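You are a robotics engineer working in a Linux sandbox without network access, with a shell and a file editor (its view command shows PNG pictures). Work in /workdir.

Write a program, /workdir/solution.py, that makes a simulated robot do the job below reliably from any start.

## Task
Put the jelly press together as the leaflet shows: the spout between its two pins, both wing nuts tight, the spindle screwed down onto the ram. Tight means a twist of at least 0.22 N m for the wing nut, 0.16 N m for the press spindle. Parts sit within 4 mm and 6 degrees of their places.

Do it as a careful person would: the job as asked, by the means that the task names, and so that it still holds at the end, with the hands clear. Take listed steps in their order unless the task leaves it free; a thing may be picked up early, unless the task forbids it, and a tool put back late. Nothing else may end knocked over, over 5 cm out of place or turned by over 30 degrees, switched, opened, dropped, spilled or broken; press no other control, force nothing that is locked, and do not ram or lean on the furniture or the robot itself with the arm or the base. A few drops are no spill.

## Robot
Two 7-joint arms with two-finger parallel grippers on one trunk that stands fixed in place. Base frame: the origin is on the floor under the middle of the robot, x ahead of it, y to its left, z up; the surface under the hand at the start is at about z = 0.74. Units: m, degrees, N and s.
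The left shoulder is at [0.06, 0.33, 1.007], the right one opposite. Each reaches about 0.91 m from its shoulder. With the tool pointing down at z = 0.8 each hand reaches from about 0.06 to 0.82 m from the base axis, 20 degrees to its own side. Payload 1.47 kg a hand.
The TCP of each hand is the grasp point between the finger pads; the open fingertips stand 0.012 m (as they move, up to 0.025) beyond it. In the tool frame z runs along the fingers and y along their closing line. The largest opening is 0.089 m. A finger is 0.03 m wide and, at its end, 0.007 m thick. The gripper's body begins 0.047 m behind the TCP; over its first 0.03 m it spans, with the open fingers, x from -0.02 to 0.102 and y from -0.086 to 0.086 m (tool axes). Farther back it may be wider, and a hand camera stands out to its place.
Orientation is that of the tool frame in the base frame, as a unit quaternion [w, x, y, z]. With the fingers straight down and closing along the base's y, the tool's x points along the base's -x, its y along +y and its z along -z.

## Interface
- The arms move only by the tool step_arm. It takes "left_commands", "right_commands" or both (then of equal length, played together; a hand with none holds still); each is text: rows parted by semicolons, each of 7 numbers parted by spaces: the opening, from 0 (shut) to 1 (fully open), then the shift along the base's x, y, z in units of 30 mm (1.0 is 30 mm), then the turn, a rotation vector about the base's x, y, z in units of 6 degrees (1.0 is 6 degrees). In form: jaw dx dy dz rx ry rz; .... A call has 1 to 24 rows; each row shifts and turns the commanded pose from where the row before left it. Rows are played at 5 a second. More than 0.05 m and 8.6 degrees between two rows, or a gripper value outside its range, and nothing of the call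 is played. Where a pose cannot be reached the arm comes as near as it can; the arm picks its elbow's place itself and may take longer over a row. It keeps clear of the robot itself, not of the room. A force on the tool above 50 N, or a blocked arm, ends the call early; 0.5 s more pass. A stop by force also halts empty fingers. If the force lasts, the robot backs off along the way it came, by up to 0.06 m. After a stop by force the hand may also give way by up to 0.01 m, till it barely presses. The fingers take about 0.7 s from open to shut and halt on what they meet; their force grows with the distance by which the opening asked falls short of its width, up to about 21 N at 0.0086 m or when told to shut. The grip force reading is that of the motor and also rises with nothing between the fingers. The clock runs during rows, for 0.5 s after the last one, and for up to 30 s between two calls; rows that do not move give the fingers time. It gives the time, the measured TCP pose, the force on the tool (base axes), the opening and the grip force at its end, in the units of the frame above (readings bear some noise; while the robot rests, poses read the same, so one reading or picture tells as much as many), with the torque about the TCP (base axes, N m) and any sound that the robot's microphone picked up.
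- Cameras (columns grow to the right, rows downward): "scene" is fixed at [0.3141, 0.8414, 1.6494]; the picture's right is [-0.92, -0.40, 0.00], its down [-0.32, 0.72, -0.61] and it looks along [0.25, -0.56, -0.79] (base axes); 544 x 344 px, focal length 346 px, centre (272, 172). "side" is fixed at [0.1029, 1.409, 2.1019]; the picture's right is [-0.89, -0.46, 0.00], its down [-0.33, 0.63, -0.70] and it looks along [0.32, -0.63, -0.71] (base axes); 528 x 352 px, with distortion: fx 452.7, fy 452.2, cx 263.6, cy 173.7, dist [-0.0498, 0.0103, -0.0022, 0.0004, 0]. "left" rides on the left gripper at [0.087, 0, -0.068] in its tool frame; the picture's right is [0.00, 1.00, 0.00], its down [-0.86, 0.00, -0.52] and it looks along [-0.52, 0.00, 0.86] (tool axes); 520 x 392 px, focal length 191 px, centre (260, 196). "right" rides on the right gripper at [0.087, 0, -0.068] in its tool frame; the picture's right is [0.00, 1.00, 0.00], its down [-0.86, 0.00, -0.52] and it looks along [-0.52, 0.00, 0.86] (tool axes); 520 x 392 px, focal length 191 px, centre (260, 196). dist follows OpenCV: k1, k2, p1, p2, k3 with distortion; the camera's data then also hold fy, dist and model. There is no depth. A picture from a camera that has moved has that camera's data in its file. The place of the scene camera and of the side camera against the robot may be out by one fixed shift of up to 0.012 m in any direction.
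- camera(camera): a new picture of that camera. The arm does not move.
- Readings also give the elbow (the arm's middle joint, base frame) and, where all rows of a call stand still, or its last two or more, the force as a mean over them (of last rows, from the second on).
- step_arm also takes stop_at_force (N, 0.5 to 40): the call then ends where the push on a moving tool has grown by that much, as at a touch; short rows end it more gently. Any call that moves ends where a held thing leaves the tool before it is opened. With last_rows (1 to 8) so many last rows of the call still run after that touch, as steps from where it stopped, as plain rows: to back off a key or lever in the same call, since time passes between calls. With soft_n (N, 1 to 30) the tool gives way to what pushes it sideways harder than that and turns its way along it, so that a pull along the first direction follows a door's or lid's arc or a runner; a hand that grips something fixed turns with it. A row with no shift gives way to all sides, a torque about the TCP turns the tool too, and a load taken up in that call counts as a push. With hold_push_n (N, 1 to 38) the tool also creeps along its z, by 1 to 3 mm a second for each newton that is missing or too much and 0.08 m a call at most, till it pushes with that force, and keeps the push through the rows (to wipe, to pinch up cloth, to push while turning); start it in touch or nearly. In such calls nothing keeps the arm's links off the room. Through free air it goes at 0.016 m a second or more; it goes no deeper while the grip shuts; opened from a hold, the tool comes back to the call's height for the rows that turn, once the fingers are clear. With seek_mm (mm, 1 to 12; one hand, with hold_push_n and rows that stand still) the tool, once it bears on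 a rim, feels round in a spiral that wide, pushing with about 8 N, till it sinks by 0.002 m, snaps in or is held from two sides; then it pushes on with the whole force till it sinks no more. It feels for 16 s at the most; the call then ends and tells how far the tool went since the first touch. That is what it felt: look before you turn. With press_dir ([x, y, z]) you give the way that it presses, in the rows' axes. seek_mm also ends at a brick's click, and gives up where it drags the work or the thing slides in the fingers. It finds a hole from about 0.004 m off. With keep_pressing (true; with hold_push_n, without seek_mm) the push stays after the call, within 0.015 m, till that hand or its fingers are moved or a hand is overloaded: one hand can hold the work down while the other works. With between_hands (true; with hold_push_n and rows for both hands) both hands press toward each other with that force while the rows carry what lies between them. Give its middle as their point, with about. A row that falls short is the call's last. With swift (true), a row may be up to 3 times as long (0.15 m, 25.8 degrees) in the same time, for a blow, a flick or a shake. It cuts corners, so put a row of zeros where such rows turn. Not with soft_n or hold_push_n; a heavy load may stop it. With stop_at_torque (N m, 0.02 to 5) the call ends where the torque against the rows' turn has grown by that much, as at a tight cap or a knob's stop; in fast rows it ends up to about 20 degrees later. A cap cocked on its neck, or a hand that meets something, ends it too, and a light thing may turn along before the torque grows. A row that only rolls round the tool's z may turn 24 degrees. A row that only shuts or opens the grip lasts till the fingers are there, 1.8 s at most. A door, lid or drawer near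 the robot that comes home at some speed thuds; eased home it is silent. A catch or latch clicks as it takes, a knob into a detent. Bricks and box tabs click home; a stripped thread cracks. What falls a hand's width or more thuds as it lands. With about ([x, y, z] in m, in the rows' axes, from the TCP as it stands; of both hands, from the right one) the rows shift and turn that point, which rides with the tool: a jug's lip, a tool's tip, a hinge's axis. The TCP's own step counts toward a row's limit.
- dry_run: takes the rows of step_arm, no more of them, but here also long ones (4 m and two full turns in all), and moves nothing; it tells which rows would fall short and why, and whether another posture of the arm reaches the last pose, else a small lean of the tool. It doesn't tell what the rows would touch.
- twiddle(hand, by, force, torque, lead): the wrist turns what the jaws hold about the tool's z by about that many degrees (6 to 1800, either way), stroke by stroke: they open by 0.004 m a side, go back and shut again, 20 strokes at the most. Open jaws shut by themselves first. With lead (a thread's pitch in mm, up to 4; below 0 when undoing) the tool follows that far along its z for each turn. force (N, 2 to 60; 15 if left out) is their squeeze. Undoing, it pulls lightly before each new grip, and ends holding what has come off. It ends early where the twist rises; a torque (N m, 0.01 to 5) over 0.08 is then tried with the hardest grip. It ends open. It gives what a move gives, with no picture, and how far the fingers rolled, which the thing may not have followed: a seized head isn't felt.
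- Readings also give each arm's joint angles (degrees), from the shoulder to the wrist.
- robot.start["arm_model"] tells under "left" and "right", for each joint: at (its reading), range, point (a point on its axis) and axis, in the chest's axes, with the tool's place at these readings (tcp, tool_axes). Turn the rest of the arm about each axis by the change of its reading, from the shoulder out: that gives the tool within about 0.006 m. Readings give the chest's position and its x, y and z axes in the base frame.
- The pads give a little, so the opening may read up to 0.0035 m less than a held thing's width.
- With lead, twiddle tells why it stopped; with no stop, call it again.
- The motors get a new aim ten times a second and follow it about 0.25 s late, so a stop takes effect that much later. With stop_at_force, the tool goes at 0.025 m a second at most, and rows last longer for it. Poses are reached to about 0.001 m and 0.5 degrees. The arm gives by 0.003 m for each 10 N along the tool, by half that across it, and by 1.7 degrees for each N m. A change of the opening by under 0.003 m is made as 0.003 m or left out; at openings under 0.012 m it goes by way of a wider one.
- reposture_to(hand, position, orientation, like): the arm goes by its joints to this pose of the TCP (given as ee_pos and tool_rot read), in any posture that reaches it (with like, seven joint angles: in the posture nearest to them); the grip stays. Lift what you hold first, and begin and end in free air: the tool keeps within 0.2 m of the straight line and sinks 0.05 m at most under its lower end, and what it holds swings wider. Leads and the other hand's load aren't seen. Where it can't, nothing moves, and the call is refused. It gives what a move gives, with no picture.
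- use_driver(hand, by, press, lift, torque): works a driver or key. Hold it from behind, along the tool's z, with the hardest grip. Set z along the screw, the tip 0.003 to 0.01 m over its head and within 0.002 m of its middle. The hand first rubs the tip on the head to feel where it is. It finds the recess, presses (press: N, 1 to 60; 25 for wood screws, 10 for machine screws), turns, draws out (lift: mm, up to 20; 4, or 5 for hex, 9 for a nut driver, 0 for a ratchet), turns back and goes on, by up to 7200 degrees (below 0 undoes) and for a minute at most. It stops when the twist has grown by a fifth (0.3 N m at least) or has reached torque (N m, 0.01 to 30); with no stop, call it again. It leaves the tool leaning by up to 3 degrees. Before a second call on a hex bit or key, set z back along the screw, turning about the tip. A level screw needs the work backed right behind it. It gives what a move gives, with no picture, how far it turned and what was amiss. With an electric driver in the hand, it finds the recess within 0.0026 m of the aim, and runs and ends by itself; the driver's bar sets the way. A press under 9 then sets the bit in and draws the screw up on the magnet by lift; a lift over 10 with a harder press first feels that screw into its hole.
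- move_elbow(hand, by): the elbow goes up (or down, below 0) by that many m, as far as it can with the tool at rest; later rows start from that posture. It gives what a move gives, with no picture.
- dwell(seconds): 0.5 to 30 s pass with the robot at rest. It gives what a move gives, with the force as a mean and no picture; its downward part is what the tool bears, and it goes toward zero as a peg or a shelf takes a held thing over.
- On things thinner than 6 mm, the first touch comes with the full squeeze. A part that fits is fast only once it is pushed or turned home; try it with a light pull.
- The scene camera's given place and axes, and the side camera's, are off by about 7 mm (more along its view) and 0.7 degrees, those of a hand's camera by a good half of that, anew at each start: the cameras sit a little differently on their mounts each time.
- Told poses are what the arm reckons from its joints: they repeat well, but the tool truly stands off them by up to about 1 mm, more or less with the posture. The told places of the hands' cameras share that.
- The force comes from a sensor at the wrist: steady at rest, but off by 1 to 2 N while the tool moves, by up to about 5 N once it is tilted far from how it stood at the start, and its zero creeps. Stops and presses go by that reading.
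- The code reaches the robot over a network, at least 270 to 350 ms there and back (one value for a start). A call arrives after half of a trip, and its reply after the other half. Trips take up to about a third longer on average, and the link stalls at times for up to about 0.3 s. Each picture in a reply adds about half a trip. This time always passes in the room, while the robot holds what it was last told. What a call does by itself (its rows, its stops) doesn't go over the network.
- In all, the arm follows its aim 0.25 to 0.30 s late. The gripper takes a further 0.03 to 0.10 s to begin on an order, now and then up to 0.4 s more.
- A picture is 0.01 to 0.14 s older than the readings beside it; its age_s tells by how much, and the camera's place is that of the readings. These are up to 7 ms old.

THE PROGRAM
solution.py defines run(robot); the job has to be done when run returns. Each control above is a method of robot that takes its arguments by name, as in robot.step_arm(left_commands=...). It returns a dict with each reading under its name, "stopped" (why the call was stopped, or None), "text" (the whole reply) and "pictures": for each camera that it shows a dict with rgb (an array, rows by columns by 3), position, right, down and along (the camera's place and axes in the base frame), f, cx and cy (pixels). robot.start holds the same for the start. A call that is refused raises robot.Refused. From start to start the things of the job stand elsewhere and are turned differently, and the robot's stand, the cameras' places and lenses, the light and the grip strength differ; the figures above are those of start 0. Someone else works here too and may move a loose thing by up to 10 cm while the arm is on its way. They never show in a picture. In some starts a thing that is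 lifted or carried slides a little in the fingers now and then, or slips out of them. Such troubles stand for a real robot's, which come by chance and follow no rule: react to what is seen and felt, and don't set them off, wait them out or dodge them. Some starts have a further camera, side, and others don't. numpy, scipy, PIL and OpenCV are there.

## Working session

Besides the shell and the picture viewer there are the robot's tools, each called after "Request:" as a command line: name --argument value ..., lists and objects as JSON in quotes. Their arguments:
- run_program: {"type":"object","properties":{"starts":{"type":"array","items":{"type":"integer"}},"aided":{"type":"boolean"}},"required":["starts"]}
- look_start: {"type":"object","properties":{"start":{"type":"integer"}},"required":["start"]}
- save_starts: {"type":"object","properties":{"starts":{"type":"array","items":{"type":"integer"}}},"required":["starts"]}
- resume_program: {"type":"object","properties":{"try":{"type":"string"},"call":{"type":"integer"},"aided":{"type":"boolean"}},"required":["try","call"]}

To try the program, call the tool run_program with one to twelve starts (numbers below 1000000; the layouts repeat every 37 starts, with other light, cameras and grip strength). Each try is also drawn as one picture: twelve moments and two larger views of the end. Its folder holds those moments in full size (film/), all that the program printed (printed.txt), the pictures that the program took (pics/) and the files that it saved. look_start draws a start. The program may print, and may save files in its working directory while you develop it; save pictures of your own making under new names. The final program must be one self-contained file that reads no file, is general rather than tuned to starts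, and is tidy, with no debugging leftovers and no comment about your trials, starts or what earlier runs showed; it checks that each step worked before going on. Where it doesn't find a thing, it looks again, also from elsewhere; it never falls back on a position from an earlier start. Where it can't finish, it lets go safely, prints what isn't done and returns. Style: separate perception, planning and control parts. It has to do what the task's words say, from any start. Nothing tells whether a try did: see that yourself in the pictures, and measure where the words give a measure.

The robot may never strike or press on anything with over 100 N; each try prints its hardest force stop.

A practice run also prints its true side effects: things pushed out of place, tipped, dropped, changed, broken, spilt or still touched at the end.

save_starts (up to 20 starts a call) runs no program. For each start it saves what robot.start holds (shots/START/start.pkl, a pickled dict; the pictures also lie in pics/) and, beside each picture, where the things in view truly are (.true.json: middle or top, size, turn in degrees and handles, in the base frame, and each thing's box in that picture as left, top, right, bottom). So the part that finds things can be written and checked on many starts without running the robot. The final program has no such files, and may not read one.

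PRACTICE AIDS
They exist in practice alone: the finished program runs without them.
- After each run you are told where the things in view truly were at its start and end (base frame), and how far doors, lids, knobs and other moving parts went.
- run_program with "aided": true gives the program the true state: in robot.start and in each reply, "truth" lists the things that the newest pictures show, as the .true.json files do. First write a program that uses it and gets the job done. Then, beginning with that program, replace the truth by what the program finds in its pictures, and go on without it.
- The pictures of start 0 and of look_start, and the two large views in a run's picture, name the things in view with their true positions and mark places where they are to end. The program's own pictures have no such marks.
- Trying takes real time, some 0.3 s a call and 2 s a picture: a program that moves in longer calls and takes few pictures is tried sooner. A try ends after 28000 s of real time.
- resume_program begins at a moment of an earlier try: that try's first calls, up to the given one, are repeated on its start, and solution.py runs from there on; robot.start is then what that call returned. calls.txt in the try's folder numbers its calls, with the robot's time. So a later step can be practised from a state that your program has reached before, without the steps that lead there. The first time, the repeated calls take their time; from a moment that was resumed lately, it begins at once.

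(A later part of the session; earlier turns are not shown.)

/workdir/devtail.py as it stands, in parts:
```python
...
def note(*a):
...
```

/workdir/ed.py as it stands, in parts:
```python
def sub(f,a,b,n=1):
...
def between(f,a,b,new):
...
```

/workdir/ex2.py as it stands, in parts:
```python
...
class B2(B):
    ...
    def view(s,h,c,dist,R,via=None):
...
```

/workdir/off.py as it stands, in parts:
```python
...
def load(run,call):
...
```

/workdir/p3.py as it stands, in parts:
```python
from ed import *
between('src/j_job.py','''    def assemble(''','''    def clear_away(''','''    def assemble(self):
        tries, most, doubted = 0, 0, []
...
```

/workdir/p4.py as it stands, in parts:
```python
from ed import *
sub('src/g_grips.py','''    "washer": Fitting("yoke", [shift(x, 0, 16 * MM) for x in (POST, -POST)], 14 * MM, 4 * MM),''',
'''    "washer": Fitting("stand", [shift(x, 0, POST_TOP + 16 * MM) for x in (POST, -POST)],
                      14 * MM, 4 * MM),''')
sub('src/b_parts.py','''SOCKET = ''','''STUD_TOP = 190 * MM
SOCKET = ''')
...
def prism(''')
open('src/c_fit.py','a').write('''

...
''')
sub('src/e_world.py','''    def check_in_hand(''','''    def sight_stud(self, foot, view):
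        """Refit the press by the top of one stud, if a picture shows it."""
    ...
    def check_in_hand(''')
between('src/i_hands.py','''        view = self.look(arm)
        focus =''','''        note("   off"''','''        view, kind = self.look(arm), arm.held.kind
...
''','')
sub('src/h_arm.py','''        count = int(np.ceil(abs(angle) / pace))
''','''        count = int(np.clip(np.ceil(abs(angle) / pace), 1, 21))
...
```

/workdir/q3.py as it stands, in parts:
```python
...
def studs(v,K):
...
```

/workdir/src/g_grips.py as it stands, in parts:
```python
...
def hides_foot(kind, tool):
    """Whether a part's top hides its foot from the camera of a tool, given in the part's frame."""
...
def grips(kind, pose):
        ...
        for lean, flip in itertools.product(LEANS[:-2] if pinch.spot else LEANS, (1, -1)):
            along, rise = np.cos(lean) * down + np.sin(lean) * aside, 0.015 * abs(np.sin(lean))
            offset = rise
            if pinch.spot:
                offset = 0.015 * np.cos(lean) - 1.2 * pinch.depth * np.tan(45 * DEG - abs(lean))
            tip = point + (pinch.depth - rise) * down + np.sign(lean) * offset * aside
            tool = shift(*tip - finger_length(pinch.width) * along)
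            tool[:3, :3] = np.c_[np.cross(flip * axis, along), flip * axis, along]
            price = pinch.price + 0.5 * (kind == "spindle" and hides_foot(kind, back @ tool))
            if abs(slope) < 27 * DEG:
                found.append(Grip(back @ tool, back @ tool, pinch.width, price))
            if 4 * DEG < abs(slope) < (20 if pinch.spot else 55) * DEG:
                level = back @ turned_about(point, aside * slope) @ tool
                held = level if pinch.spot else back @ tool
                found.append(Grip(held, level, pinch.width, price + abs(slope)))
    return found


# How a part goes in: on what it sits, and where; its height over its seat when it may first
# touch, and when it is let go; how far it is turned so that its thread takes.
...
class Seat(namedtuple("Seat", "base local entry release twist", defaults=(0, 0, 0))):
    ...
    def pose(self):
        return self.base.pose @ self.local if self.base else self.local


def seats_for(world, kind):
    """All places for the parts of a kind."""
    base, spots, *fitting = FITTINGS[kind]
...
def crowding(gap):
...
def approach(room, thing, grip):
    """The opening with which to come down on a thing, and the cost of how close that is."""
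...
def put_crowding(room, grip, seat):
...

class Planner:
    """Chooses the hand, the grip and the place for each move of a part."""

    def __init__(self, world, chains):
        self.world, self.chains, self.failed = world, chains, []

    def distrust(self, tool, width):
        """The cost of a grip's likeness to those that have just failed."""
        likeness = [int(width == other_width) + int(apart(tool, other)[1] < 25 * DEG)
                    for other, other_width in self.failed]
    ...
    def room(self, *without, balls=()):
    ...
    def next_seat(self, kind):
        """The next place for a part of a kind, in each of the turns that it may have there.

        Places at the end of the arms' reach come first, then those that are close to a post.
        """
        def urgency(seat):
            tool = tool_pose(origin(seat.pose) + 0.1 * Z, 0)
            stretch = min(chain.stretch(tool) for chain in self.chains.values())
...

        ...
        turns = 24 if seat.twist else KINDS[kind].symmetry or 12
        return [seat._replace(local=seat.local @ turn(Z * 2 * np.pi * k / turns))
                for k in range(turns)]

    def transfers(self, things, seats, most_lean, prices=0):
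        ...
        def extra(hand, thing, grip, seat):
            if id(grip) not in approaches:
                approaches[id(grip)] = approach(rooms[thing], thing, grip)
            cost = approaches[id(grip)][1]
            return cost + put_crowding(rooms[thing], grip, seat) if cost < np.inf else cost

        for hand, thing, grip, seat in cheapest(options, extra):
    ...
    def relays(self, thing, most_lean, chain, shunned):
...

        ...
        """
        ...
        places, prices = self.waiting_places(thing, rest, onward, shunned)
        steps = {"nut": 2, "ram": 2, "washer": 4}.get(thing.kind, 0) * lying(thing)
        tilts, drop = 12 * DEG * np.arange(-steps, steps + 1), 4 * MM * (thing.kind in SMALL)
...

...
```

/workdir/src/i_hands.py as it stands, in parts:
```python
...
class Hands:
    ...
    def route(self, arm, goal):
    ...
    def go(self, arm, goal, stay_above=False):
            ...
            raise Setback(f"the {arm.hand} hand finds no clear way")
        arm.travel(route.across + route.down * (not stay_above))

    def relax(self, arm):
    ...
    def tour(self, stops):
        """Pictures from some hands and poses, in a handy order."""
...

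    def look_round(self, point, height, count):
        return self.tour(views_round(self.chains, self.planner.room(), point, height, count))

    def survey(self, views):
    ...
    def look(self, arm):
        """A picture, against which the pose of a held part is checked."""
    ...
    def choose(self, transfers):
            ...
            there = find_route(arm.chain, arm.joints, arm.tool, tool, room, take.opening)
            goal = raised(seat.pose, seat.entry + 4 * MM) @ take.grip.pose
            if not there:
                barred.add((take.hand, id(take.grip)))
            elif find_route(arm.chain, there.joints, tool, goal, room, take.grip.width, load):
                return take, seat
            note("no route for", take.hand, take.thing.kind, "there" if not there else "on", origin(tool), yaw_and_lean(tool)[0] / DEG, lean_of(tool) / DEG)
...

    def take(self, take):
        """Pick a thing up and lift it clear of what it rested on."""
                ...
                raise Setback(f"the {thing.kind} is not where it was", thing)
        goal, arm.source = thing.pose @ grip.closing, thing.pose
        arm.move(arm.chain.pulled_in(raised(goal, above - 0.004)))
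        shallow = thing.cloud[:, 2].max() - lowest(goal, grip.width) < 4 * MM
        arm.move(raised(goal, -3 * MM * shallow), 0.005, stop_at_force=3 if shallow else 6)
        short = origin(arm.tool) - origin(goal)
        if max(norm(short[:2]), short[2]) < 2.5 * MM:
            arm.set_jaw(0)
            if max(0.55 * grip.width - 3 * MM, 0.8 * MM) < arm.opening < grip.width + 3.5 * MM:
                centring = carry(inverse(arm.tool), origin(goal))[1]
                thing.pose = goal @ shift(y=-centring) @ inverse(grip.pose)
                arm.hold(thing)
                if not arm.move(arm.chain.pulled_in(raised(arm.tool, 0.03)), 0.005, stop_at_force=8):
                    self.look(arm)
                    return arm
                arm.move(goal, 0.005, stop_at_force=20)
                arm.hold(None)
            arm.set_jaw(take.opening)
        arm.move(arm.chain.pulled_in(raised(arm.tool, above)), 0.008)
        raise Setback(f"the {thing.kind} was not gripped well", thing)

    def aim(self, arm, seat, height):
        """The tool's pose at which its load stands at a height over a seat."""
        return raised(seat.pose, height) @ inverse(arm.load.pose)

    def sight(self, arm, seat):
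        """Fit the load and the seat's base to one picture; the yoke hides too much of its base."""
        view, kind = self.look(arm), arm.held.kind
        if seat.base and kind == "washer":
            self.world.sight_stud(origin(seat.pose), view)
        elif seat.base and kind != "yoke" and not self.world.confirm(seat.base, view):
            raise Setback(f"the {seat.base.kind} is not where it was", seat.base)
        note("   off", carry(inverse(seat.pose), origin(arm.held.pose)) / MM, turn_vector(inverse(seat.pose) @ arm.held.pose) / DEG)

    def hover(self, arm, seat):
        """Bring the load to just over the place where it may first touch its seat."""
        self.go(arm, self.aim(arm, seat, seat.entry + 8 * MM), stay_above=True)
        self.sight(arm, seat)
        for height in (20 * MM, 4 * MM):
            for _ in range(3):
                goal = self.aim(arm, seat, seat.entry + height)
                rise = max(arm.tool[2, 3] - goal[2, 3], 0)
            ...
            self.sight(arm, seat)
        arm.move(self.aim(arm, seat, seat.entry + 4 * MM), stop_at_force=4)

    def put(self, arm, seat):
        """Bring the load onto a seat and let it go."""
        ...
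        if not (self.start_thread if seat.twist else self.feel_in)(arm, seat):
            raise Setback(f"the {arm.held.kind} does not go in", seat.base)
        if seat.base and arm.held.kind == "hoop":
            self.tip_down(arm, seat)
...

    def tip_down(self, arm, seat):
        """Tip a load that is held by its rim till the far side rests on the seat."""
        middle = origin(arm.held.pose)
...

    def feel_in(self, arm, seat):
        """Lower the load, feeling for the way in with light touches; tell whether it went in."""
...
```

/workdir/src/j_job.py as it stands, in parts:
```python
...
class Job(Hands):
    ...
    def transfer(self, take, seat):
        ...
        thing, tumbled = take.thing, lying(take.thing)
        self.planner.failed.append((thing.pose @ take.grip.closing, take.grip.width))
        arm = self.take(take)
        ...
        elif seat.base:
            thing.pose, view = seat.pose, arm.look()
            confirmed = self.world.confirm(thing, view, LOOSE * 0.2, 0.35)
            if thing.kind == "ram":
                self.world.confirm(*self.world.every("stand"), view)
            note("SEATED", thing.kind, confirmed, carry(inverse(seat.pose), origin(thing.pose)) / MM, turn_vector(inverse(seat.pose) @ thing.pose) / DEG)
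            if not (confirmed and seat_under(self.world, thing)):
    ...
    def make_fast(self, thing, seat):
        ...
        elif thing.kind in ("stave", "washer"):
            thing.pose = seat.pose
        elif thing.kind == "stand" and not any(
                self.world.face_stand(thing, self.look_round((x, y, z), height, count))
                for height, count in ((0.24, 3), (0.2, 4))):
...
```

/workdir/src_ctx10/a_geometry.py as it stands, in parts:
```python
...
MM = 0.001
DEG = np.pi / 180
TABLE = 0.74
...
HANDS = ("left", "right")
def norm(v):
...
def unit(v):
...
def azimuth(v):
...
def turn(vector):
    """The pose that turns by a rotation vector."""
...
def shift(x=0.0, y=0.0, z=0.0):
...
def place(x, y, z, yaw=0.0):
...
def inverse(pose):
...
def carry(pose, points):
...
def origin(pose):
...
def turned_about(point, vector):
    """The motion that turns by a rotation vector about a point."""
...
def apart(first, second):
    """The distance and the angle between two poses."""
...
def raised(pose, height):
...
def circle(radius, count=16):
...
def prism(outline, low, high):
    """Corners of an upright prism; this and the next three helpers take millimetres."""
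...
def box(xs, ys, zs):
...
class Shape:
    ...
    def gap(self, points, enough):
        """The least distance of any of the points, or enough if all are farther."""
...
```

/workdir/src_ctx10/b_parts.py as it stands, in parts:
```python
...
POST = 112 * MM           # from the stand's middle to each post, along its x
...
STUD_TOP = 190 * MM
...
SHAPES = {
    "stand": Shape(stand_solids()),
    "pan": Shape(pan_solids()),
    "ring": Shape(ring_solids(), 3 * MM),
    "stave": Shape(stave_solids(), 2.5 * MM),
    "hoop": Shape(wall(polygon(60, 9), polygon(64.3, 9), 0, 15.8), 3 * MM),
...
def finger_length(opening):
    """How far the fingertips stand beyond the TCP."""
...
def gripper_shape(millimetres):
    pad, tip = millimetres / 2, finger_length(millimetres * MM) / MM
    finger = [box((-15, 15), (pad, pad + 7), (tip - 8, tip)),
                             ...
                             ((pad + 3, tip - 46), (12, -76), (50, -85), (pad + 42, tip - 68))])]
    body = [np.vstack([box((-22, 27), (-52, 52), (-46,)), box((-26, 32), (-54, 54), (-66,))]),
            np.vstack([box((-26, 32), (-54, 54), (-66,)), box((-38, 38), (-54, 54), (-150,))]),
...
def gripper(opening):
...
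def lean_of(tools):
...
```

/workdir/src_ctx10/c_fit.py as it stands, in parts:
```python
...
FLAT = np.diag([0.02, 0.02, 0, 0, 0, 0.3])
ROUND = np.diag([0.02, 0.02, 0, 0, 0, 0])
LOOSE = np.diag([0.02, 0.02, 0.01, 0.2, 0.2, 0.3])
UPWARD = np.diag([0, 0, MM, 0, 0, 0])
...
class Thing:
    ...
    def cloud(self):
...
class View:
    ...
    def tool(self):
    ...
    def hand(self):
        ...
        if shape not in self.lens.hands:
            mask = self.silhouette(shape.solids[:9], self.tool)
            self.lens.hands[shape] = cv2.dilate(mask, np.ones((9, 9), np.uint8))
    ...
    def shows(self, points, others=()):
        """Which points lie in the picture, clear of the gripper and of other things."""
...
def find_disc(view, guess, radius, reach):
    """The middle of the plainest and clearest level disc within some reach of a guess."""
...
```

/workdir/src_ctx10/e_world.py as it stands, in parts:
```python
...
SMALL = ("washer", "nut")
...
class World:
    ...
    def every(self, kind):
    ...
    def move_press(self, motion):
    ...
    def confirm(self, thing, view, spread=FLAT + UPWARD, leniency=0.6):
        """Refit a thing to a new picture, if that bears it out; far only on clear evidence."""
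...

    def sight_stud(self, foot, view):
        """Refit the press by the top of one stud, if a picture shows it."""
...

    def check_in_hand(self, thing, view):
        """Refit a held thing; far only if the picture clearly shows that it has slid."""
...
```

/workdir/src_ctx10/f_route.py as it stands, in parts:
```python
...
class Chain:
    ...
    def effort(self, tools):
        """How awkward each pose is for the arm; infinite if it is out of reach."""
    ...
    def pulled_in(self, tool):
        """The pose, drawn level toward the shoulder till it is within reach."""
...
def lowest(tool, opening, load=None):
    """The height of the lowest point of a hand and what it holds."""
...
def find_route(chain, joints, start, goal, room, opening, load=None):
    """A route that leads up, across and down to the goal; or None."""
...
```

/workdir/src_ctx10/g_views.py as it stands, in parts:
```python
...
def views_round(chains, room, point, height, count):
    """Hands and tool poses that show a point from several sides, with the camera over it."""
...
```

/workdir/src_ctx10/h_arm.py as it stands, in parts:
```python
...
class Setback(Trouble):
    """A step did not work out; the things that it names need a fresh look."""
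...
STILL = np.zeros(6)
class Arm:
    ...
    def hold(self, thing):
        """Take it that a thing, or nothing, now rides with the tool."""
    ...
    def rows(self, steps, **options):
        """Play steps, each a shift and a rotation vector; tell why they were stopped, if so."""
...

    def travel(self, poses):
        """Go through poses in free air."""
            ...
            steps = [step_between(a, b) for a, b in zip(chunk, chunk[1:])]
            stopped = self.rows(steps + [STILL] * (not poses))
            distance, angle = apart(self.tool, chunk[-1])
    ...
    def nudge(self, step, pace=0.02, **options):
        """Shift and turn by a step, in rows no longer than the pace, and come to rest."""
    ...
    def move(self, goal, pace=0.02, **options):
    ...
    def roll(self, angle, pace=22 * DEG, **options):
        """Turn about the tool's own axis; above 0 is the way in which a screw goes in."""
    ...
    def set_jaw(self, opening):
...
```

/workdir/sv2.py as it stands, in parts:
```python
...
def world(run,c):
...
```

```bash
cd /workdir; python - <<'E'
from ed import *
between('src/b_parts.py','''    pad, tip = millimetres / 2, finger_length''','''    body = [np.vstack''','''    def link(half_width, corners):
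        return np.roll(prism(corners, -half_width, half_width), 1, axis=1)

    pad, tip = millimetres / 2, finger_length(millimetres * MM) / MM
    sine, cosine = (pad - 9) / 55, (tip + 29.9) / 55
    knuckle = np.array([(0, 8), (44, 26.5), (50, 25), (57, 9), (55, -6), (0, -8)])
    root = np.array([(4, -38), (13, -38), (19, -43), (33, -60), (30, -68), (4, -66)])
    finger = [box((-15, 15), (pad, pad + 7), (tip - 8, tip)),
              box((-15, 15), (pad, pad + 12.5), (tip - 46, tip - 7)), link(14, root + (pad, tip)),
              link(14, [(pad + 3, tip - 46), (12, -76), (40, -85), (pad + 30, tip - 68)]),
              link(10, knuckle @ [(sine, cosine), (cosine, -sine)] + (35, -92))]
''')
sub('src/c_fit.py','shape.solids[:9]','shape.solids[:11]')

# planning
sub('src/g_grips.py','''            price = pinch.price + 0.5 * (kind == "spindle" and hides_foot(kind, back @ tool))
''','''            price = (pinch.price + 3 * pinch.spot * max(abs(lean) - 15 * DEG, 0)
                     + 0.5 * (kind == "spindle" and hides_foot(kind, back @ tool)))
''')
sub('src/g_grips.py','''# How a part goes in: on what it sits''','''def tipping(kind, tool):
    """The poses, in its own frame, through which a part in a tool is tipped to be carried.

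    The pan hangs with its far side down; held level, its weight would pry the fingers apart.
    """
    near = unit(origin(tool) * (1, 1, 0))
    far = near * (SHAPES[kind].corners @ near).min()
    angles = np.arange(0, 36 if kind == "pan" else 1, 5) * DEG
    return [turned_about(far, np.cross(near, Z) * angle) for angle in angles]


# How a part goes in: on what it sits''')
sub('src/g_grips.py','''class Planner:
''','''def tipping_cost(room, chain, kind, pose, grip):
    tools = [pose @ tip @ grip.pose for tip in tipping(kind, grip.pose)[1:]]
    return max((chain.effort(tool) - lean_of(tool)
                + crowding(room.gap(gripper(grip.width), tool) / 3) for tool in tools), default=0)


class Planner:
''')
sub('src/g_grips.py','''            if id(grip) not in approaches:
                approaches[id(grip)] = approach(rooms[thing], thing, grip)
            cost = approaches[id(grip)][1]
            return cost + put_crowding(rooms[thing], grip, seat) if cost < np.inf else cost
''','''            room, ends = rooms[thing], (thing.pose, raised(seat.pose, seat.entry))
            if id(grip) not in approaches:
                approaches[id(grip)] = approach(room, thing, grip)
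            if approaches[id(grip)][1] == np.inf:
                return np.inf
            return approaches[id(grip)][1] + put_crowding(room, grip, seat) + sum(
                tipping_cost(room, self.chains[hand], thing.kind, end, grip) for end in ends)
''')
sub('src/g_grips.py','''steps = {"nut": 2,''','''steps = {"nut": 3,''')
sub('src/g_grips.py','''        return self.base.pose @ self.local if self.base else self.local
''','''        return self.base.pose @ self.local if self.base else self.local

    def turned(self, motion):
        return self._replace(local=self.local @ motion)
''')
sub('src/g_grips.py','''        return [seat._replace(local=seat.local @ turn(Z * 2 * np.pi * k / turns))
                for k in range(turns)]''','''        return [seat.turned(turn(Z * 2 * np.pi * k / turns)) for k in range(turns)]''')

# arm
sub('src/h_arm.py','''    def travel(self, poses):''','''    def travel(self, poses, **options):''')
sub('src/h_arm.py','''self.rows(steps + [STILL] * (not poses))''','''self.rows(steps + [STILL] * (not poses), **options)''')

# hands
sub('src/i_hands.py','''        arm.travel(route.across + route.down * (not stay_above))
''','''        arm.travel(route.across)
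        if not stay_above:
            arm.travel(route.down, stop_at_force=10)
''')
sub('src/i_hands.py','''    def look_round(self, point, height, count):
        return self.tour(views_round(self.chains, self.planner.room(), point, height, count))
''','''    def look_round(self, point, height, count, hands=HANDS):
        chains = {hand: self.chains[hand] for hand in hands}
        return self.tour(views_round(chains, self.planner.room(), point, height, count))
''')
sub('src/i_hands.py','''            goal = raised(seat.pose, seat.entry + 4 * MM) @ take.grip.pose
            if not there:
                barred.add((take.hand, id(take.grip)))
            elif find_route(arm.chain, there.joints, tool, goal, room, take.grip.width, load):
''','''            carrying = tipping(take.thing.kind, take.grip.pose)[-1] @ take.grip.pose
            start = tool @ inverse(take.grip.pose) @ carrying
            goal = raised(seat.pose, seat.entry + 4 * MM) @ carrying
            if not there:
                barred.add((take.hand, id(take.grip)))
            elif find_route(arm.chain, there.joints, start, goal, room, take.grip.width, load):
''')
between('src/i_hands.py','''        goal, arm.source = thing.pose @ grip.closing, thing.pose
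''','''    def aim(self''','''        arm.source = thing.pose
        arm.move(arm.chain.pulled_in(raised(thing.pose @ grip.closing, above - 0.004)))
        if self.close_on(arm, thing, grip) and self.lift(arm, thing):
            self.look(arm)
            return arm
        arm.set_jaw(take.opening)
        arm.move(arm.chain.pulled_in(raised(arm.tool, above)), 0.008)
        raise Setback(f"the {thing.kind} was not gripped well", thing)

    def close_on(self, arm, thing, grip):
        """Lower the fingers round a thing and shut them; tell whether they hold it as planned.

        On low parts the fingertips go down till they touch, and at first shut only a little.
        """
        goal, is_pan = thing.pose @ grip.closing, thing.kind == "pan"
        clearance = lowest(goal, grip.width) - thing.cloud[:, 2].min()
        arm.move(goal, 0.005, stop_at_force=4)
        short = origin(arm.tool) - origin(goal)
        if norm(short[:2]) > 2.5 * MM or short[2] > (9 if is_pan else 2.5) * MM:
            return False
        if is_pan or (thing.kind in SMALL and -MM < clearance < 3.5 * MM):
            arm.set_jaw(min(arm.jaw, grip.width + 7 * MM))
            if not arm.nudge(-Z * 4 * MM, MM, stop_at_force=2):
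                note("NO TOUCH")
            goal = raised(goal, (arm.tool[2, 3] - goal[2, 3]) * is_pan)
            arm.set_jaw(max(grip.width - 7 * MM, 0))
            if arm.opening < grip.width - 5 * MM:
                return False
        arm.set_jaw(0)
        centring = carry(inverse(arm.tool), origin(goal))[1]
        thing.pose = goal @ shift(y=-centring) @ inverse(grip.pose)
        return max(0.55 * grip.width - 3 * MM, 0.8 * MM) < arm.opening < grip.width + 3.5 * MM

    def lift(self, arm, thing):
        """Lift a gripped thing a little; tell whether it came freely."""
        start, grip = arm.tool, inverse(thing.pose) @ arm.tool
        arm.hold(thing)
        arm.travel([thing.pose @ tip @ grip for tip in tipping(thing.kind, grip)[1:]])
        if not arm.move(arm.chain.pulled_in(raised(arm.tool, 0.03)), 0.005, stop_at_force=8):
            return True
        arm.move(start, 0.005, stop_at_force=20)
        arm.hold(None)
        return False

''')
between('src/i_hands.py','''        if seat.base and kind == "washer":''','''        note("   off"''','''        if seat.base and kind == "washer":
            self.world.sight_studs([view], 3.5 * MM)
        elif seat.base and kind != "yoke":
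            spread = ROUND if seat.base.kind == "stand" else FLAT
            if not self.world.confirm(seat.base, view, spread + UPWARD):
                raise Setback(f"the {seat.base.kind} is not where it was", seat.base)
''')
sub('src/i_hands.py','''        self.go(arm, self.aim(arm, seat, seat.entry + 8 * MM), stay_above=True)
''','''        *levelling, seat = map(seat.turned, tipping(arm.held.kind, inverse(arm.load.pose)))
        self.go(arm, self.aim(arm, seat, seat.entry + 8 * MM), stay_above=True)
''')
sub('src/i_hands.py','''        arm.move(self.aim(arm, seat, seat.entry + 4 * MM), stop_at_force=4)
''','''        arm.move(self.aim(arm, seat, seat.entry + 4 * MM), stop_at_force=4)
        arm.travel([self.aim(arm, step, seat.entry + 4 * MM) for step in reversed(levelling)])
''')
sub('src/i_hands.py','''            raise Setback(f"the {arm.held.kind} does not go in", seat.base)
''','''            clear = raised(arm.tool, seat.entry + 0.02)
            arm.move(arm.chain.pulled_in(clear), 0.005, stop_at_force=15)
            self.look(arm)
            raise Setback(f"the {arm.held.kind} does not go in", seat.base)
''')
between('src/i_hands.py','''        """Tip a load that is held by its rim''','''    def feel_in''','''        """Tip the hoop till its far side rests, with its near side well over the shoulders."""
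        middle = origin(arm.held.pose)
        across = (middle - carry(arm.tool, 0.02 * Z)) * (1, 1, 0)
        angle = (middle[2] - seat.pose[2, 3]) / (2 * norm(across))
        tip = turned_about(middle - across, np.cross(Z, unit(across)) * angle)
        arm.move(shift(*unit(across) * MM) @ tip @ self.aim(arm, seat, middle[2] - seat.pose[2, 3]))

''')
between('src/e_world.py','''    def sight_stud(''','''    def check_in_hand''','''    def studs(self):
        (stand,) = self.every("stand")
        return carry(stand.pose, [X * POST, -X * POST]) * (1, 1, 0) + (TABLE + STUD_TOP) * Z

    def sight_studs(self, views, reach):
        """Refit the press by the tops of its studs, as far as close pictures show them."""
        pairs = []
        for top in self.studs():
            spots = [find_disc(view, top, 3 * MM, reach) for view in views
                     if norm(view.eye - top) < 0.2
                     and view.shows(top + circle(3.5 * MM), self.things).all()]
            if spots:
                note("stud", *[((spot - top) / MM)[:2].round(1) for spot in spots])
                pairs.append((top, np.median(spots, 0)))
        if pairs:
            believed, seen = (place(*tops.mean(0), azimuth(tops[0] - tops[-1]))
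                              for tops in np.swapaxes(pairs, 0, 1))
            self.move_press(seen @ inverse(believed))

''')
sub('src/j_job.py','''            if thing.kind == "ram":
                self.world.confirm(*self.world.every("stand"), view)
''','')
sub('src/j_job.py','''        self.planner.failed.append(''','''        if thing.kind == "yoke" and seat.base:
            views = [self.look_round(top, 0.05, 3, [take.hand]) for top in self.world.studs()]
            self.world.sight_studs(sum(views, []), 5 * MM)
        self.planner.failed.append(''')
sub('src/j_job.py','''            thing.pose, view = seat.pose, arm.look()
            confirmed = self.world.confirm(thing, view, LOOSE * 0.2, 0.35)
''','''            thing.pose = seat.pose
            confirmed = self.world.confirm(thing, arm.look(), LOOSE * 0.2, 0.35)
''')
E
./build.sh; export OMP_NUM_THREADS=1; ls /tmp/w*.pkl | wc -l; (python t27.py 0 > a.log 2>&1 &) ; python t27.py 1 > b.log 2>&1; sleep 20; sort -n a.log b.log | cut -c1-330
```

```text
37
0 R6 [put was l w22/36 lean20,20] [put nut l w45/67 lean20,20] [relay nut r w45/67 lean10,52 tilt36] [put spi l w52/74 lean45,45] 15s
1 R7 [relay nut l w22/44 lean21,54 tilt36] [put spi l w52/74 lean20,20] 19s
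2 R6 [relay nut r w45/67 lean10,52 tilt36] [relay spi r w53/75 lean45,45 tilt90] [put spi l w53/75 lean55,35] 15s
3 R4 [relay nut l w45/67 lean10,52 tilt36] [put spi l w52/74 lean20,20] 16s
4 R6 [relay nut r w12/34 lean0,54 tilt36 lev] [put spi r w53/75 lean35,55] 20s
5 R3 [relay nut r w45/67 lean10,52 tilt36] [put spi l w52/74 lean10,10] 20s
6 R6 [relay sta l w12/26 lean35,55] [relay nut r w45/67 lean10,52 tilt36] [relay spi r w53/75 lean10,10 tilt90] [put spi l w53/75 lean45,45] 17s
7 R3  12s
8 R9 [relay sta l w12/26 lean0,0 tilt90] [relay sta l w12/34 lean45,45] [relay spi r w15/37 lean10,10 tilt90] [put spi l w53/75 lean55,35] 21s
9 R8 [relay nut l w22/44 lean20,54 tilt36 lev] [put spi r w52/74 lean20,20] 19s
10 R6 [relay sta l w12/26 lean1,0 tilt90] [relay sta l w12/34 lean55,35] [relay spi r w53/75 lean35,35 tilt90] [put spi l w53/75 lean55,35] 26s
11 R5 [relay nut l w22/44 lean10,54 tilt36 lev] [relay nut l w22/44 lean14,54 tilt36] 21s
12 R4 [put spi r w52/74 lean20,20] 13s
13 R3 [put spi l w52/74 lean10,10] 12s
14 R3  11s
15 R5 [relay nut r w22/44 lean12,54 tilt36] [put spi r w53/75 lean35,55] 19s
16 R9 [relay nut r w12/34 lean0,54 tilt36 lev] [put spi r w52/74 lean35,35] 17s
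17 R5 [put was l w22/44 lean20,20] [put nut l w3/25 lean20,20] [relay spi r w15/37 lean20,20 tilt90] [put spi l w53/75 lean55,35] 19s
18 R9 [relay nut l w45/59 lean10,52 tilt36] [relay nut l w45/67 lean10,52 tilt36] [put spi l w52/74 lean20,20] 23s
19 R1 [put was l w22/44 lean10,10] [put nut l w3/25 lean10,10] [put spi r w53/75 lean45,45] 11s
20 R2 [put spi r w52/74 lean10,10] 13s
21 R4 [put nut l w3/25 lean10,10] [relay nut r w12/34 lean8,54 tilt36] [put spi l w52/74 lean20,20] 16s
22 R9 [put spi r w53/75 lean35,55] 19s
23 R8 [put pan l w6/28 lean10,10] [relay sta r w31/45 lean1,0 tilt90] [relay sta r w31/53 lean35,55] [relay spi r w15/37 lean45,45 tilt90] [put spi l w53/75 lean35,55] 25s
24 R5 [relay nut l w45/67 lean10,52 tilt36] [relay nut r w12/34 lean13,55 tilt36] [put spi l w52/74 lean10,10] 24s
25 R2 [put spi l w52/74 lean20,20] 12s
26 R5 [relay sta l w12/34 lean35,55] [put was l w22/44 lean10,10] [put nut l w3/25 lean10,10] [relay spi r w53/75 lean0,0 tilt90] [put spi l w53/75 lean55,35] 15s
27 R7 [put pan l w6/28 lean20,20] [put sta l w31/53 lean10,10] [put sta l w6/28 lean10,10] [put was r w22/44 lean10,10] [put nut l w3/25 lean10,10] [put spi r w52/74 lean35,35] 29s
28 R5 [relay spi r w53/75 lean20,20 tilt90] [put spi l w53/75 lean45,45] 16s
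29 R2 [put spi r w53/75 lean35,55] 11s
30 R4 [relay spi r w53/75 lean20,20 tilt90] [put spi l w53/75 lean35,55] 12s
31 R4 [relay nut l w45/67 lean10,52 tilt36] [put spi l w52/74 lean20,20] 14s
32 R6 [relay sta l w31/53 lean55,50] [put spi l w53/58 lean45,45] 16s
33 R3 [relay sta r w12/34 lean45,45] [relay nut l w45/67 lean10,52 tilt36] [put spi r w52/74 lean10,10] 15s
34 R5 [relay sta r w27/41 lean35,54 lev] [put spi r w53/75 lean35,55] 15s
35 R4 [put pan l w6/28 lean10,10] [relay nut r w45/67 lean13,53 tilt36] [put spi r w52/74 lean35,55 lev] 16s
36 R6 [relay sta r w31/39 lean45,45] [relay nut l w45/67 lean10,52 tilt36] [relay spi r w15/37 lean0,0 tilt90] [put spi l w53/75 lean55,35] 17s
```

```bash
cd /workdir && ls && wc -l src/*.py && cat build.sh && cat devtail.py
```

```text
__pycache__
a.log
b.log
build.sh
ctx.sh
d1.pkl
d1.py
d2.pkl
d2.py
d3.py
d4.pkl
d4.py
d5.pkl
d5.py
d6.py
d7.py
d8.pkl
d8.py
data.py
dev.py
devtail.py
dims.py
dims2.py
e1.py
e2.py
e3.py
e4.py
e5.py
ed.py
ex.py
ex2.py
geo.py
kin.py
lg.sh
mont.py
nutnew0.pkl
nutnew1.pkl
nutref0.pkl
nutref1.pkl
off.py
p1.py
p2.py
p3.py
p4.py
pf.py
pics
pm.py
q.py
q1.py
q2.py
q3.py
q4.py
q5.py
runs
shots
show.py
sm.sh
sol_a.py
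solution.py
src
src_ctx10
src_ctx2
src_ctx4
src_ctx5
src_ctx6
src_ctx8
src_ctx9
start0
sv.sh
sv2.py
t1.py
t10.py
t11.py
t12.py
t13.py
t14.py
t15.py
t16.py
t17.py
t18.py
t19.py
t2.py
t20.py
t21.py
t22.py
t23.py
t24.py
t25.py
t26.pkl
t26.py
t27.py
t28.py
t29.py
t3.pkl
t3.py
t30.py
t31.py
t32.py
t33.py
t34.py
t4.pkl
t4.py
t5.py
t6.py
t7.pkl
t7.py
t8.py
t9.py
truth.py
v
why.py
   232 src/a_geometry.py
   169 src/b_parts.py
   353 src/c_fit.py
    74 src/d_map.py
   338 src/e_search.py
   196 src/e_world.py
   193 src/f_route.py
   357 src/g_grips.py
    65 src/g_views.py
   123 src/h_arm.py
   342 src/i_hands.py
   187 src/j_job.py
  2629 total
#!/bin/bash
# build.sh [run call] ; EXP=file adds an experiment
cd /workdir; cat src/*.py devtail.py > solution.py
if [ -n "$1" ]; then echo "RESUME=('$1',$2)" >> solution.py; else echo "RESUME=None" >> solution.py; fi
[ -n "$EXP" ] && cat $EXP >> solution.py
python -m pyflakes solution.py 2>/dev/null | grep -v "redefinition\|imported but" | head; python -m py_compile solution.py


import os, pickle, time
np.set_printoptions(precision=3, suppress=True, linewidth=200)
_log = open("log.txt", "w"); _calls = [0]; _t0 = time.process_time()
def note(*a):
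    _log.write("[%d %.0fs] " % (_calls[0], time.process_time() - _t0) + " ".join("%.3f" % x if isinstance(x, float) else str(x) for x in a).replace("np.float64", "").replace("array", "") + "\n"); _log.flush()

class Spy:
    def __init__(self, robot, start=None): self._r = robot; self.start = start or robot.start; self.Refused = robot.Refused
    def __getattr__(self, n):
        f = getattr(self._r, n)
        def g(**k):
            flush(); _calls[0] += 1
            try: r = f(**k)
            except Exception as e:
                note("   !", n, repr(e)[:300]); _calls[0] -= 1; raise
            if n != "camera":
                h = k.get("hand") or ("left" if "left_commands" in k else "right")
                o = {a: b for a, b in k.items() if "commands" not in a and a != "hand"}
                rows = np.array([x.split() for x in k.get(h + "_commands", "0 0 0 0 0 0 0").split(";")], float)
                extra = [l for l in r["text"].split("\n") if "sound" in l.lower() or n != "step_arm" and ":" not in l]
                note("   .", h[0], n if n != "step_arm" else "%dx%s" % (len(rows), (rows.sum(0)[1:] * [30, 30, 30, 6, 6, 6]).round(1)), o or "", "p", (np.array(r[h + "_ee_pos"]) * 1e3).round(1), "F", r[h + "_contact_force"], "T", r[h + "_ft_torque"], "w%.1f g%.0f" % (r[h + "_grip_width"] * 1e3, r[h + "_grasp_force"]), r["stopped"] or "", extra or "")
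                self.last = {a: b for a, b in r.items() if a != "pictures"}; self.last_call = _calls[0]
            if n == "camera": self.truth = r.get("truth")
            return r
        return g

def checkpoint(job, label):
    spy = job.arms["left"].robot
    st = dict(start={**{k: v for k, v in spy.start.items() if k != "pictures"}, **spy.last}, outline=job.world.outline, parked=set(job.parked),
              things=[(t.kind, t.pose, t.fitted, t.shape.solids if t.kind == "clutter" else None) for t in job.world.things],
              arms={h: (a.lens.error, a.jaw) for h, a in job.arms.items()}, bias={h: a.bias for h, a in job.arms.items()},
              held={h: (job.world.things.index(a.held), a.load.pose) for h, a in job.arms.items() if a.held})
    pickle.dump(st, open("ck_%d.pkl" % _calls[0], "wb")); note("CHECKPOINT", label)

def restore(robot, run, call):
    st = pickle.load(open("/workdir/runs/%s/ck_%d.pkl" % (run, call), "rb")); _calls[0] = call
    spy = Spy(robot, st["start"]); spy.last = st["start"]
    job = Job(spy); job.world.outline = st["outline"]; job.parked = st["parked"]
    for k, p, f, s in st["things"]:
        t = Thing(k, p, Shape(s, 6 * MM) if s else None); t.fitted = f; job.world.things.append(t)
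    for h, (e, j) in st["arms"].items(): job.arms[h].lens.error, job.arms[h].jaw = e, j
    for h, b in st.get("bias", {}).items(): job.arms[h].bias = b; job.arms[h].read(st["start"])
    for h, (i, p) in st.get("held", {}).items(): a = job.arms[h]; a.held = job.world.things[i]; a.load = Load(a.held.shape, p)
    return job

_look = Arm.look
_pending = []
def flush():
    for n, d, w in _pending:
        d["after"] = [(t.kind, t.pose) for t in w.things if t.kind != "clutter"]; pickle.dump(d, open("v_%d.pkl" % n, "wb"))
    _pending.clear()
def look(self):
    v = _look(self); w = self.dev_world
    tr = getattr(self.robot, "truth", None)
    if tr and self.held:
        t = self.held; tr = tr["things"] if isinstance(tr, dict) else tr
        c = [x for x in tr if t.kind in x["name"].split()[-1]]
        if c:
            x = min(c, key=lambda x: norm(np.array(x["centre"]) - t.middle))
            note("      truth-belief(tool axes)", t.kind, ((np.array(x["centre"]) - t.middle) @ self.tool[:3, :3] / MM).round(1), "tilt", x["tilt"], round(tilt_of(t.pose) / DEG, 1))
    _pending.append((_calls[0], dict(hand=self.hand, opening=self.opening, lens=self.lens.error, told=v.told, focal=v.focal, centre=v.centre, png=cv2.imencode('.png', (v.rgb[..., ::-1] * 255).round().astype(np.uint8))[1],
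                     things=[(t.kind, t.pose) for t in w.things if t.kind != "clutter"]), w))
    return v
Arm.look = look
_init = Job.__init__
def init(self, robot):
    _init(self, robot)
    for a in self.arms.values(): a.dev_world = self.world
Job.__init__ = init
def resumed(job):
    job.begin = lambda start: None
    print("undone:", job.work(None))
_run = run
def run(robot):
    try:
        import warnings; warnings.simplefilter("ignore")
        if "experiment" in globals(): return experiment(robot)
        if RESUME: return resumed(restore(robot, *RESUME))
        _run(Spy(robot))
    finally: flush()
```

```bash
cd /workdir && cat src/j_job.py
```

```text
# =============================================================================================
# The job
# =============================================================================================

ORDER = ("stand", "pan", "ring", "stave", "hoop", "ram", "yoke", "washer", "nut", "spindle")
PATIENCE = 14             # moves and setbacks allowed for getting one part in


class Job(Hands):
    """Works through the leaflet, part by part."""

    def work(self, start):
        """Do the job, and tell what is left undone."""
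        try:
            self.begin(start)
            self.assemble()
        except Trouble as trouble:
            print("Stopped:", trouble)
            note("TROUBLE", trouble)
        self.clear_away()
        return self.undone()

    def undone(self):
        return [kind for kind in ORDER if len(self.world.fitted(kind)) < KINDS[kind].count]

    def begin(self, start):
        views = [View(start["pictures"][hand], arm.lens, arm.opening)
                 for hand, arm in self.arms.items()]
        for arm in self.arms.values():
            arm.move(raised(arm.tool, max(SURVEY_HEIGHT - arm.tool[2, 3], 0)))
        self.world.chart(self.survey(views), [arm.lens for arm in self.arms.values()])

    def assemble(self):
        tries, most, doubted = 0, 0, []
        while self.undone() or doubted:
            count = sum(thing.fitted for thing in self.world.things)
            tries, most = (tries + 1) * (count <= most), max(count, most)
            checkpoint(self, self.undone()[:1])
            if tries > PATIENCE:
                raise Trouble("the next part can't be got into its place")
            try:
                self.recover(doubted)
                for kind in self.undone()[:1]:
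                    self.advance(kind)
            except Setback as setback:
                print("Setback:", setback)
                note("LOST", setback)
                doubted += setback.things

    def clear_away(self):
        for arm in self.arms.values():
            self.put_back(arm)
        for arm in self.arms.values():
            with contextlib.suppress(Setback):
                self.park(arm)

    def advance(self, kind):
        """Make one move that brings a part of a kind into its place, or nearer to it."""
        if not (self.world.loose(kind) or self.seek(kind) or self.seek(kind, leniency=0.8)):
            raise Trouble(f"the {kind} is not to be found")
        for thing in self.world.loose(kind):
            seat = seat_under(self.world, thing)
            if seat:
                return self.make_fast(thing, seat)
        plan = self.plan(kind)
        if not plan:
            self.planner.failed.clear()
            raise Setback(f"there is no way to move the {kind}", *self.world.loose(kind))
        return self.transfer(*plan)

    def transfer(self, take, seat):
        """Move a part, and see how it has come to rest."""
        thing, tumbled = take.thing, lying(take.thing)
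        if thing.kind == "yoke" and seat.base:
            views = [self.look_round(top, 0.05, 3, [take.hand]) for top in self.world.studs()]
            self.world.sight_studs(sum(views, []), 5 * MM)
        self.planner.failed.append((thing.pose @ take.grip.closing, take.grip.width))
        arm = self.take(take)
        self.put(arm, seat)
        self.planner.failed.pop()
        if seat.twist:
            thing.pose = place(*origin(thing.pose)[:2], seat.pose[2, 3], yaw_of(thing.pose))
        elif seat.base:
            thing.pose = seat.pose
            confirmed = self.world.confirm(thing, arm.look(), LOOSE * 0.2, 0.35)
            note("SEATED", thing.kind, confirmed, carry(inverse(seat.pose), origin(thing.pose)) / MM, turn_vector(inverse(seat.pose) @ thing.pose) / DEG)
            if not (confirmed and seat_under(self.world, thing)):
                raise Setback(f"the {thing.kind} does not look seated", thing)
        else:
            note("RELAY to", origin(seat.pose), tilt_of(seat.pose) / DEG)
            thing.pose = set_down(thing)
            if tumbled:
                self.seek(thing.kind, thing)

    def make_fast(self, thing, seat):
        """Finish a part that sits in its seat."""
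        x, y, z = origin(thing.pose)
        thing.pose = place(x, y, z if seat.twist else seat.pose[2, 3], yaw_of(thing.pose))
        if seat.twist:
            self.tighten(thing, seat)
        elif thing.kind in ("stave", "washer"):
            thing.pose = seat.pose
        elif thing.kind == "stand" and not any(
                self.world.face_stand(thing, self.look_round((x, y, z), height, count))
                for height, count in ((0.24, 3), (0.2, 4))):
            raise Setback("the stand's pins are not to be made out", thing)
        thing.fitted = True
        self.planner.failed.clear()

    def plan(self, kind):
        """The next move for a part of a kind; or None."""
        loose, goal = self.world.loose(kind), origin(self.planner.next_seat(kind)[0].pose)
        chains = sorted(self.chains.values(), key=lambda chain: norm(chain.shoulder - goal))
        for most_lean in np.radians([58] if kind == "spindle" else [3, 22]):
            plan = self.choose(self.planner.direct(loose, most_lean))
            for chain, thing in itertools.product(chains, loose):
                plan = plan or self.plan_relay(thing, most_lean, chain)
            if plan:
                return plan
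        detours = (self.choose(self.planner.detours(thing)) for thing in loose if lying(thing))
        return next(filter(None, detours), None)

    def plan_relay(self, thing, most_lean, chain):
        """A move to a place on the table from which the part is sure to go on; or None."""
        pose, shunned = thing.pose, []
        for _ in range(4):
            plan = self.choose(self.planner.relays(thing, most_lean, chain, shunned))
            if not plan:
                return None
            thing.pose = set_down(thing.moved(plan[1].pose))
            onward, thing.pose = self.choose(self.planner.direct([thing], most_lean)), pose
            if onward:
                return plan
            shunned.append(plan[1].pose)
        return None

    def recover(self, doubted):
        """Free the hands, and work off a list of things whose places are in doubt."""
        for arm in self.arms.values():
            doubted.insert(0, arm.held)
            self.put_back(arm)
        while doubted:
            thing = doubted.pop(0)
            if thing in self.world.things:
                if not thing.fitted:
                    thing.pose = raised(thing.pose, -max(hovering(thing, self.world.things), 0))
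                self.seek(thing.kind, thing)

    def seek(self, kind, doubted=None, leniency=1.0):
        """Look for a part that is missing or in doubt; tell whether it was found."""
        doubted = [doubted] if doubted else []
        known = len(self.world.every(kind)) - len(doubted)
        points = [thing.middle for thing in doubted] or self.world.homes(kind)
        for views, region, close in self.lookouts(kind, points):
            self.world.take_stock(views, region, [kind] * close, doubted)
            if close and leniency < 1:
                self.world.find([kind], views, region, leniency=leniency)
            if len(self.world.every(kind)) > known:
                return True
        return False

    def lookouts(self, kind, points):
        """Pictures, their region and whether they are close-ups: near points, then all over."""
        def close_up(point):
            views = self.look_round(point, 0.09 if kind in SMALL else 0.13, 4)
            return views, grown(point[:2], 0.14), True

        def overviews():
            for x, y, _ in points:
                yield self.look_round((x, y, TABLE), 0.24, 3), grown((x, y), 0.22)
            views = self.tour((hand, parking(chain)) for hand, chain in self.chains.items())
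            yield self.survey(views), grown(self.world.outline, 0.02)

        if kind in SMALL:
            yield from map(close_up, points)
        for views, region in overviews():
            yield views, region, False
            glimpses = search(kind, views, self.world.known(kind), region, 3)
            yield from (close_up(thing.middle) for thing, value in glimpses[:4]
                        if kind in SMALL or value > 0.5 * KINDS[kind].least)


def run(robot):
    undone = Job(robot).work(robot.start)
    print("Not done: " + ", ".join(undone) if undone else "The press is put together.")
```

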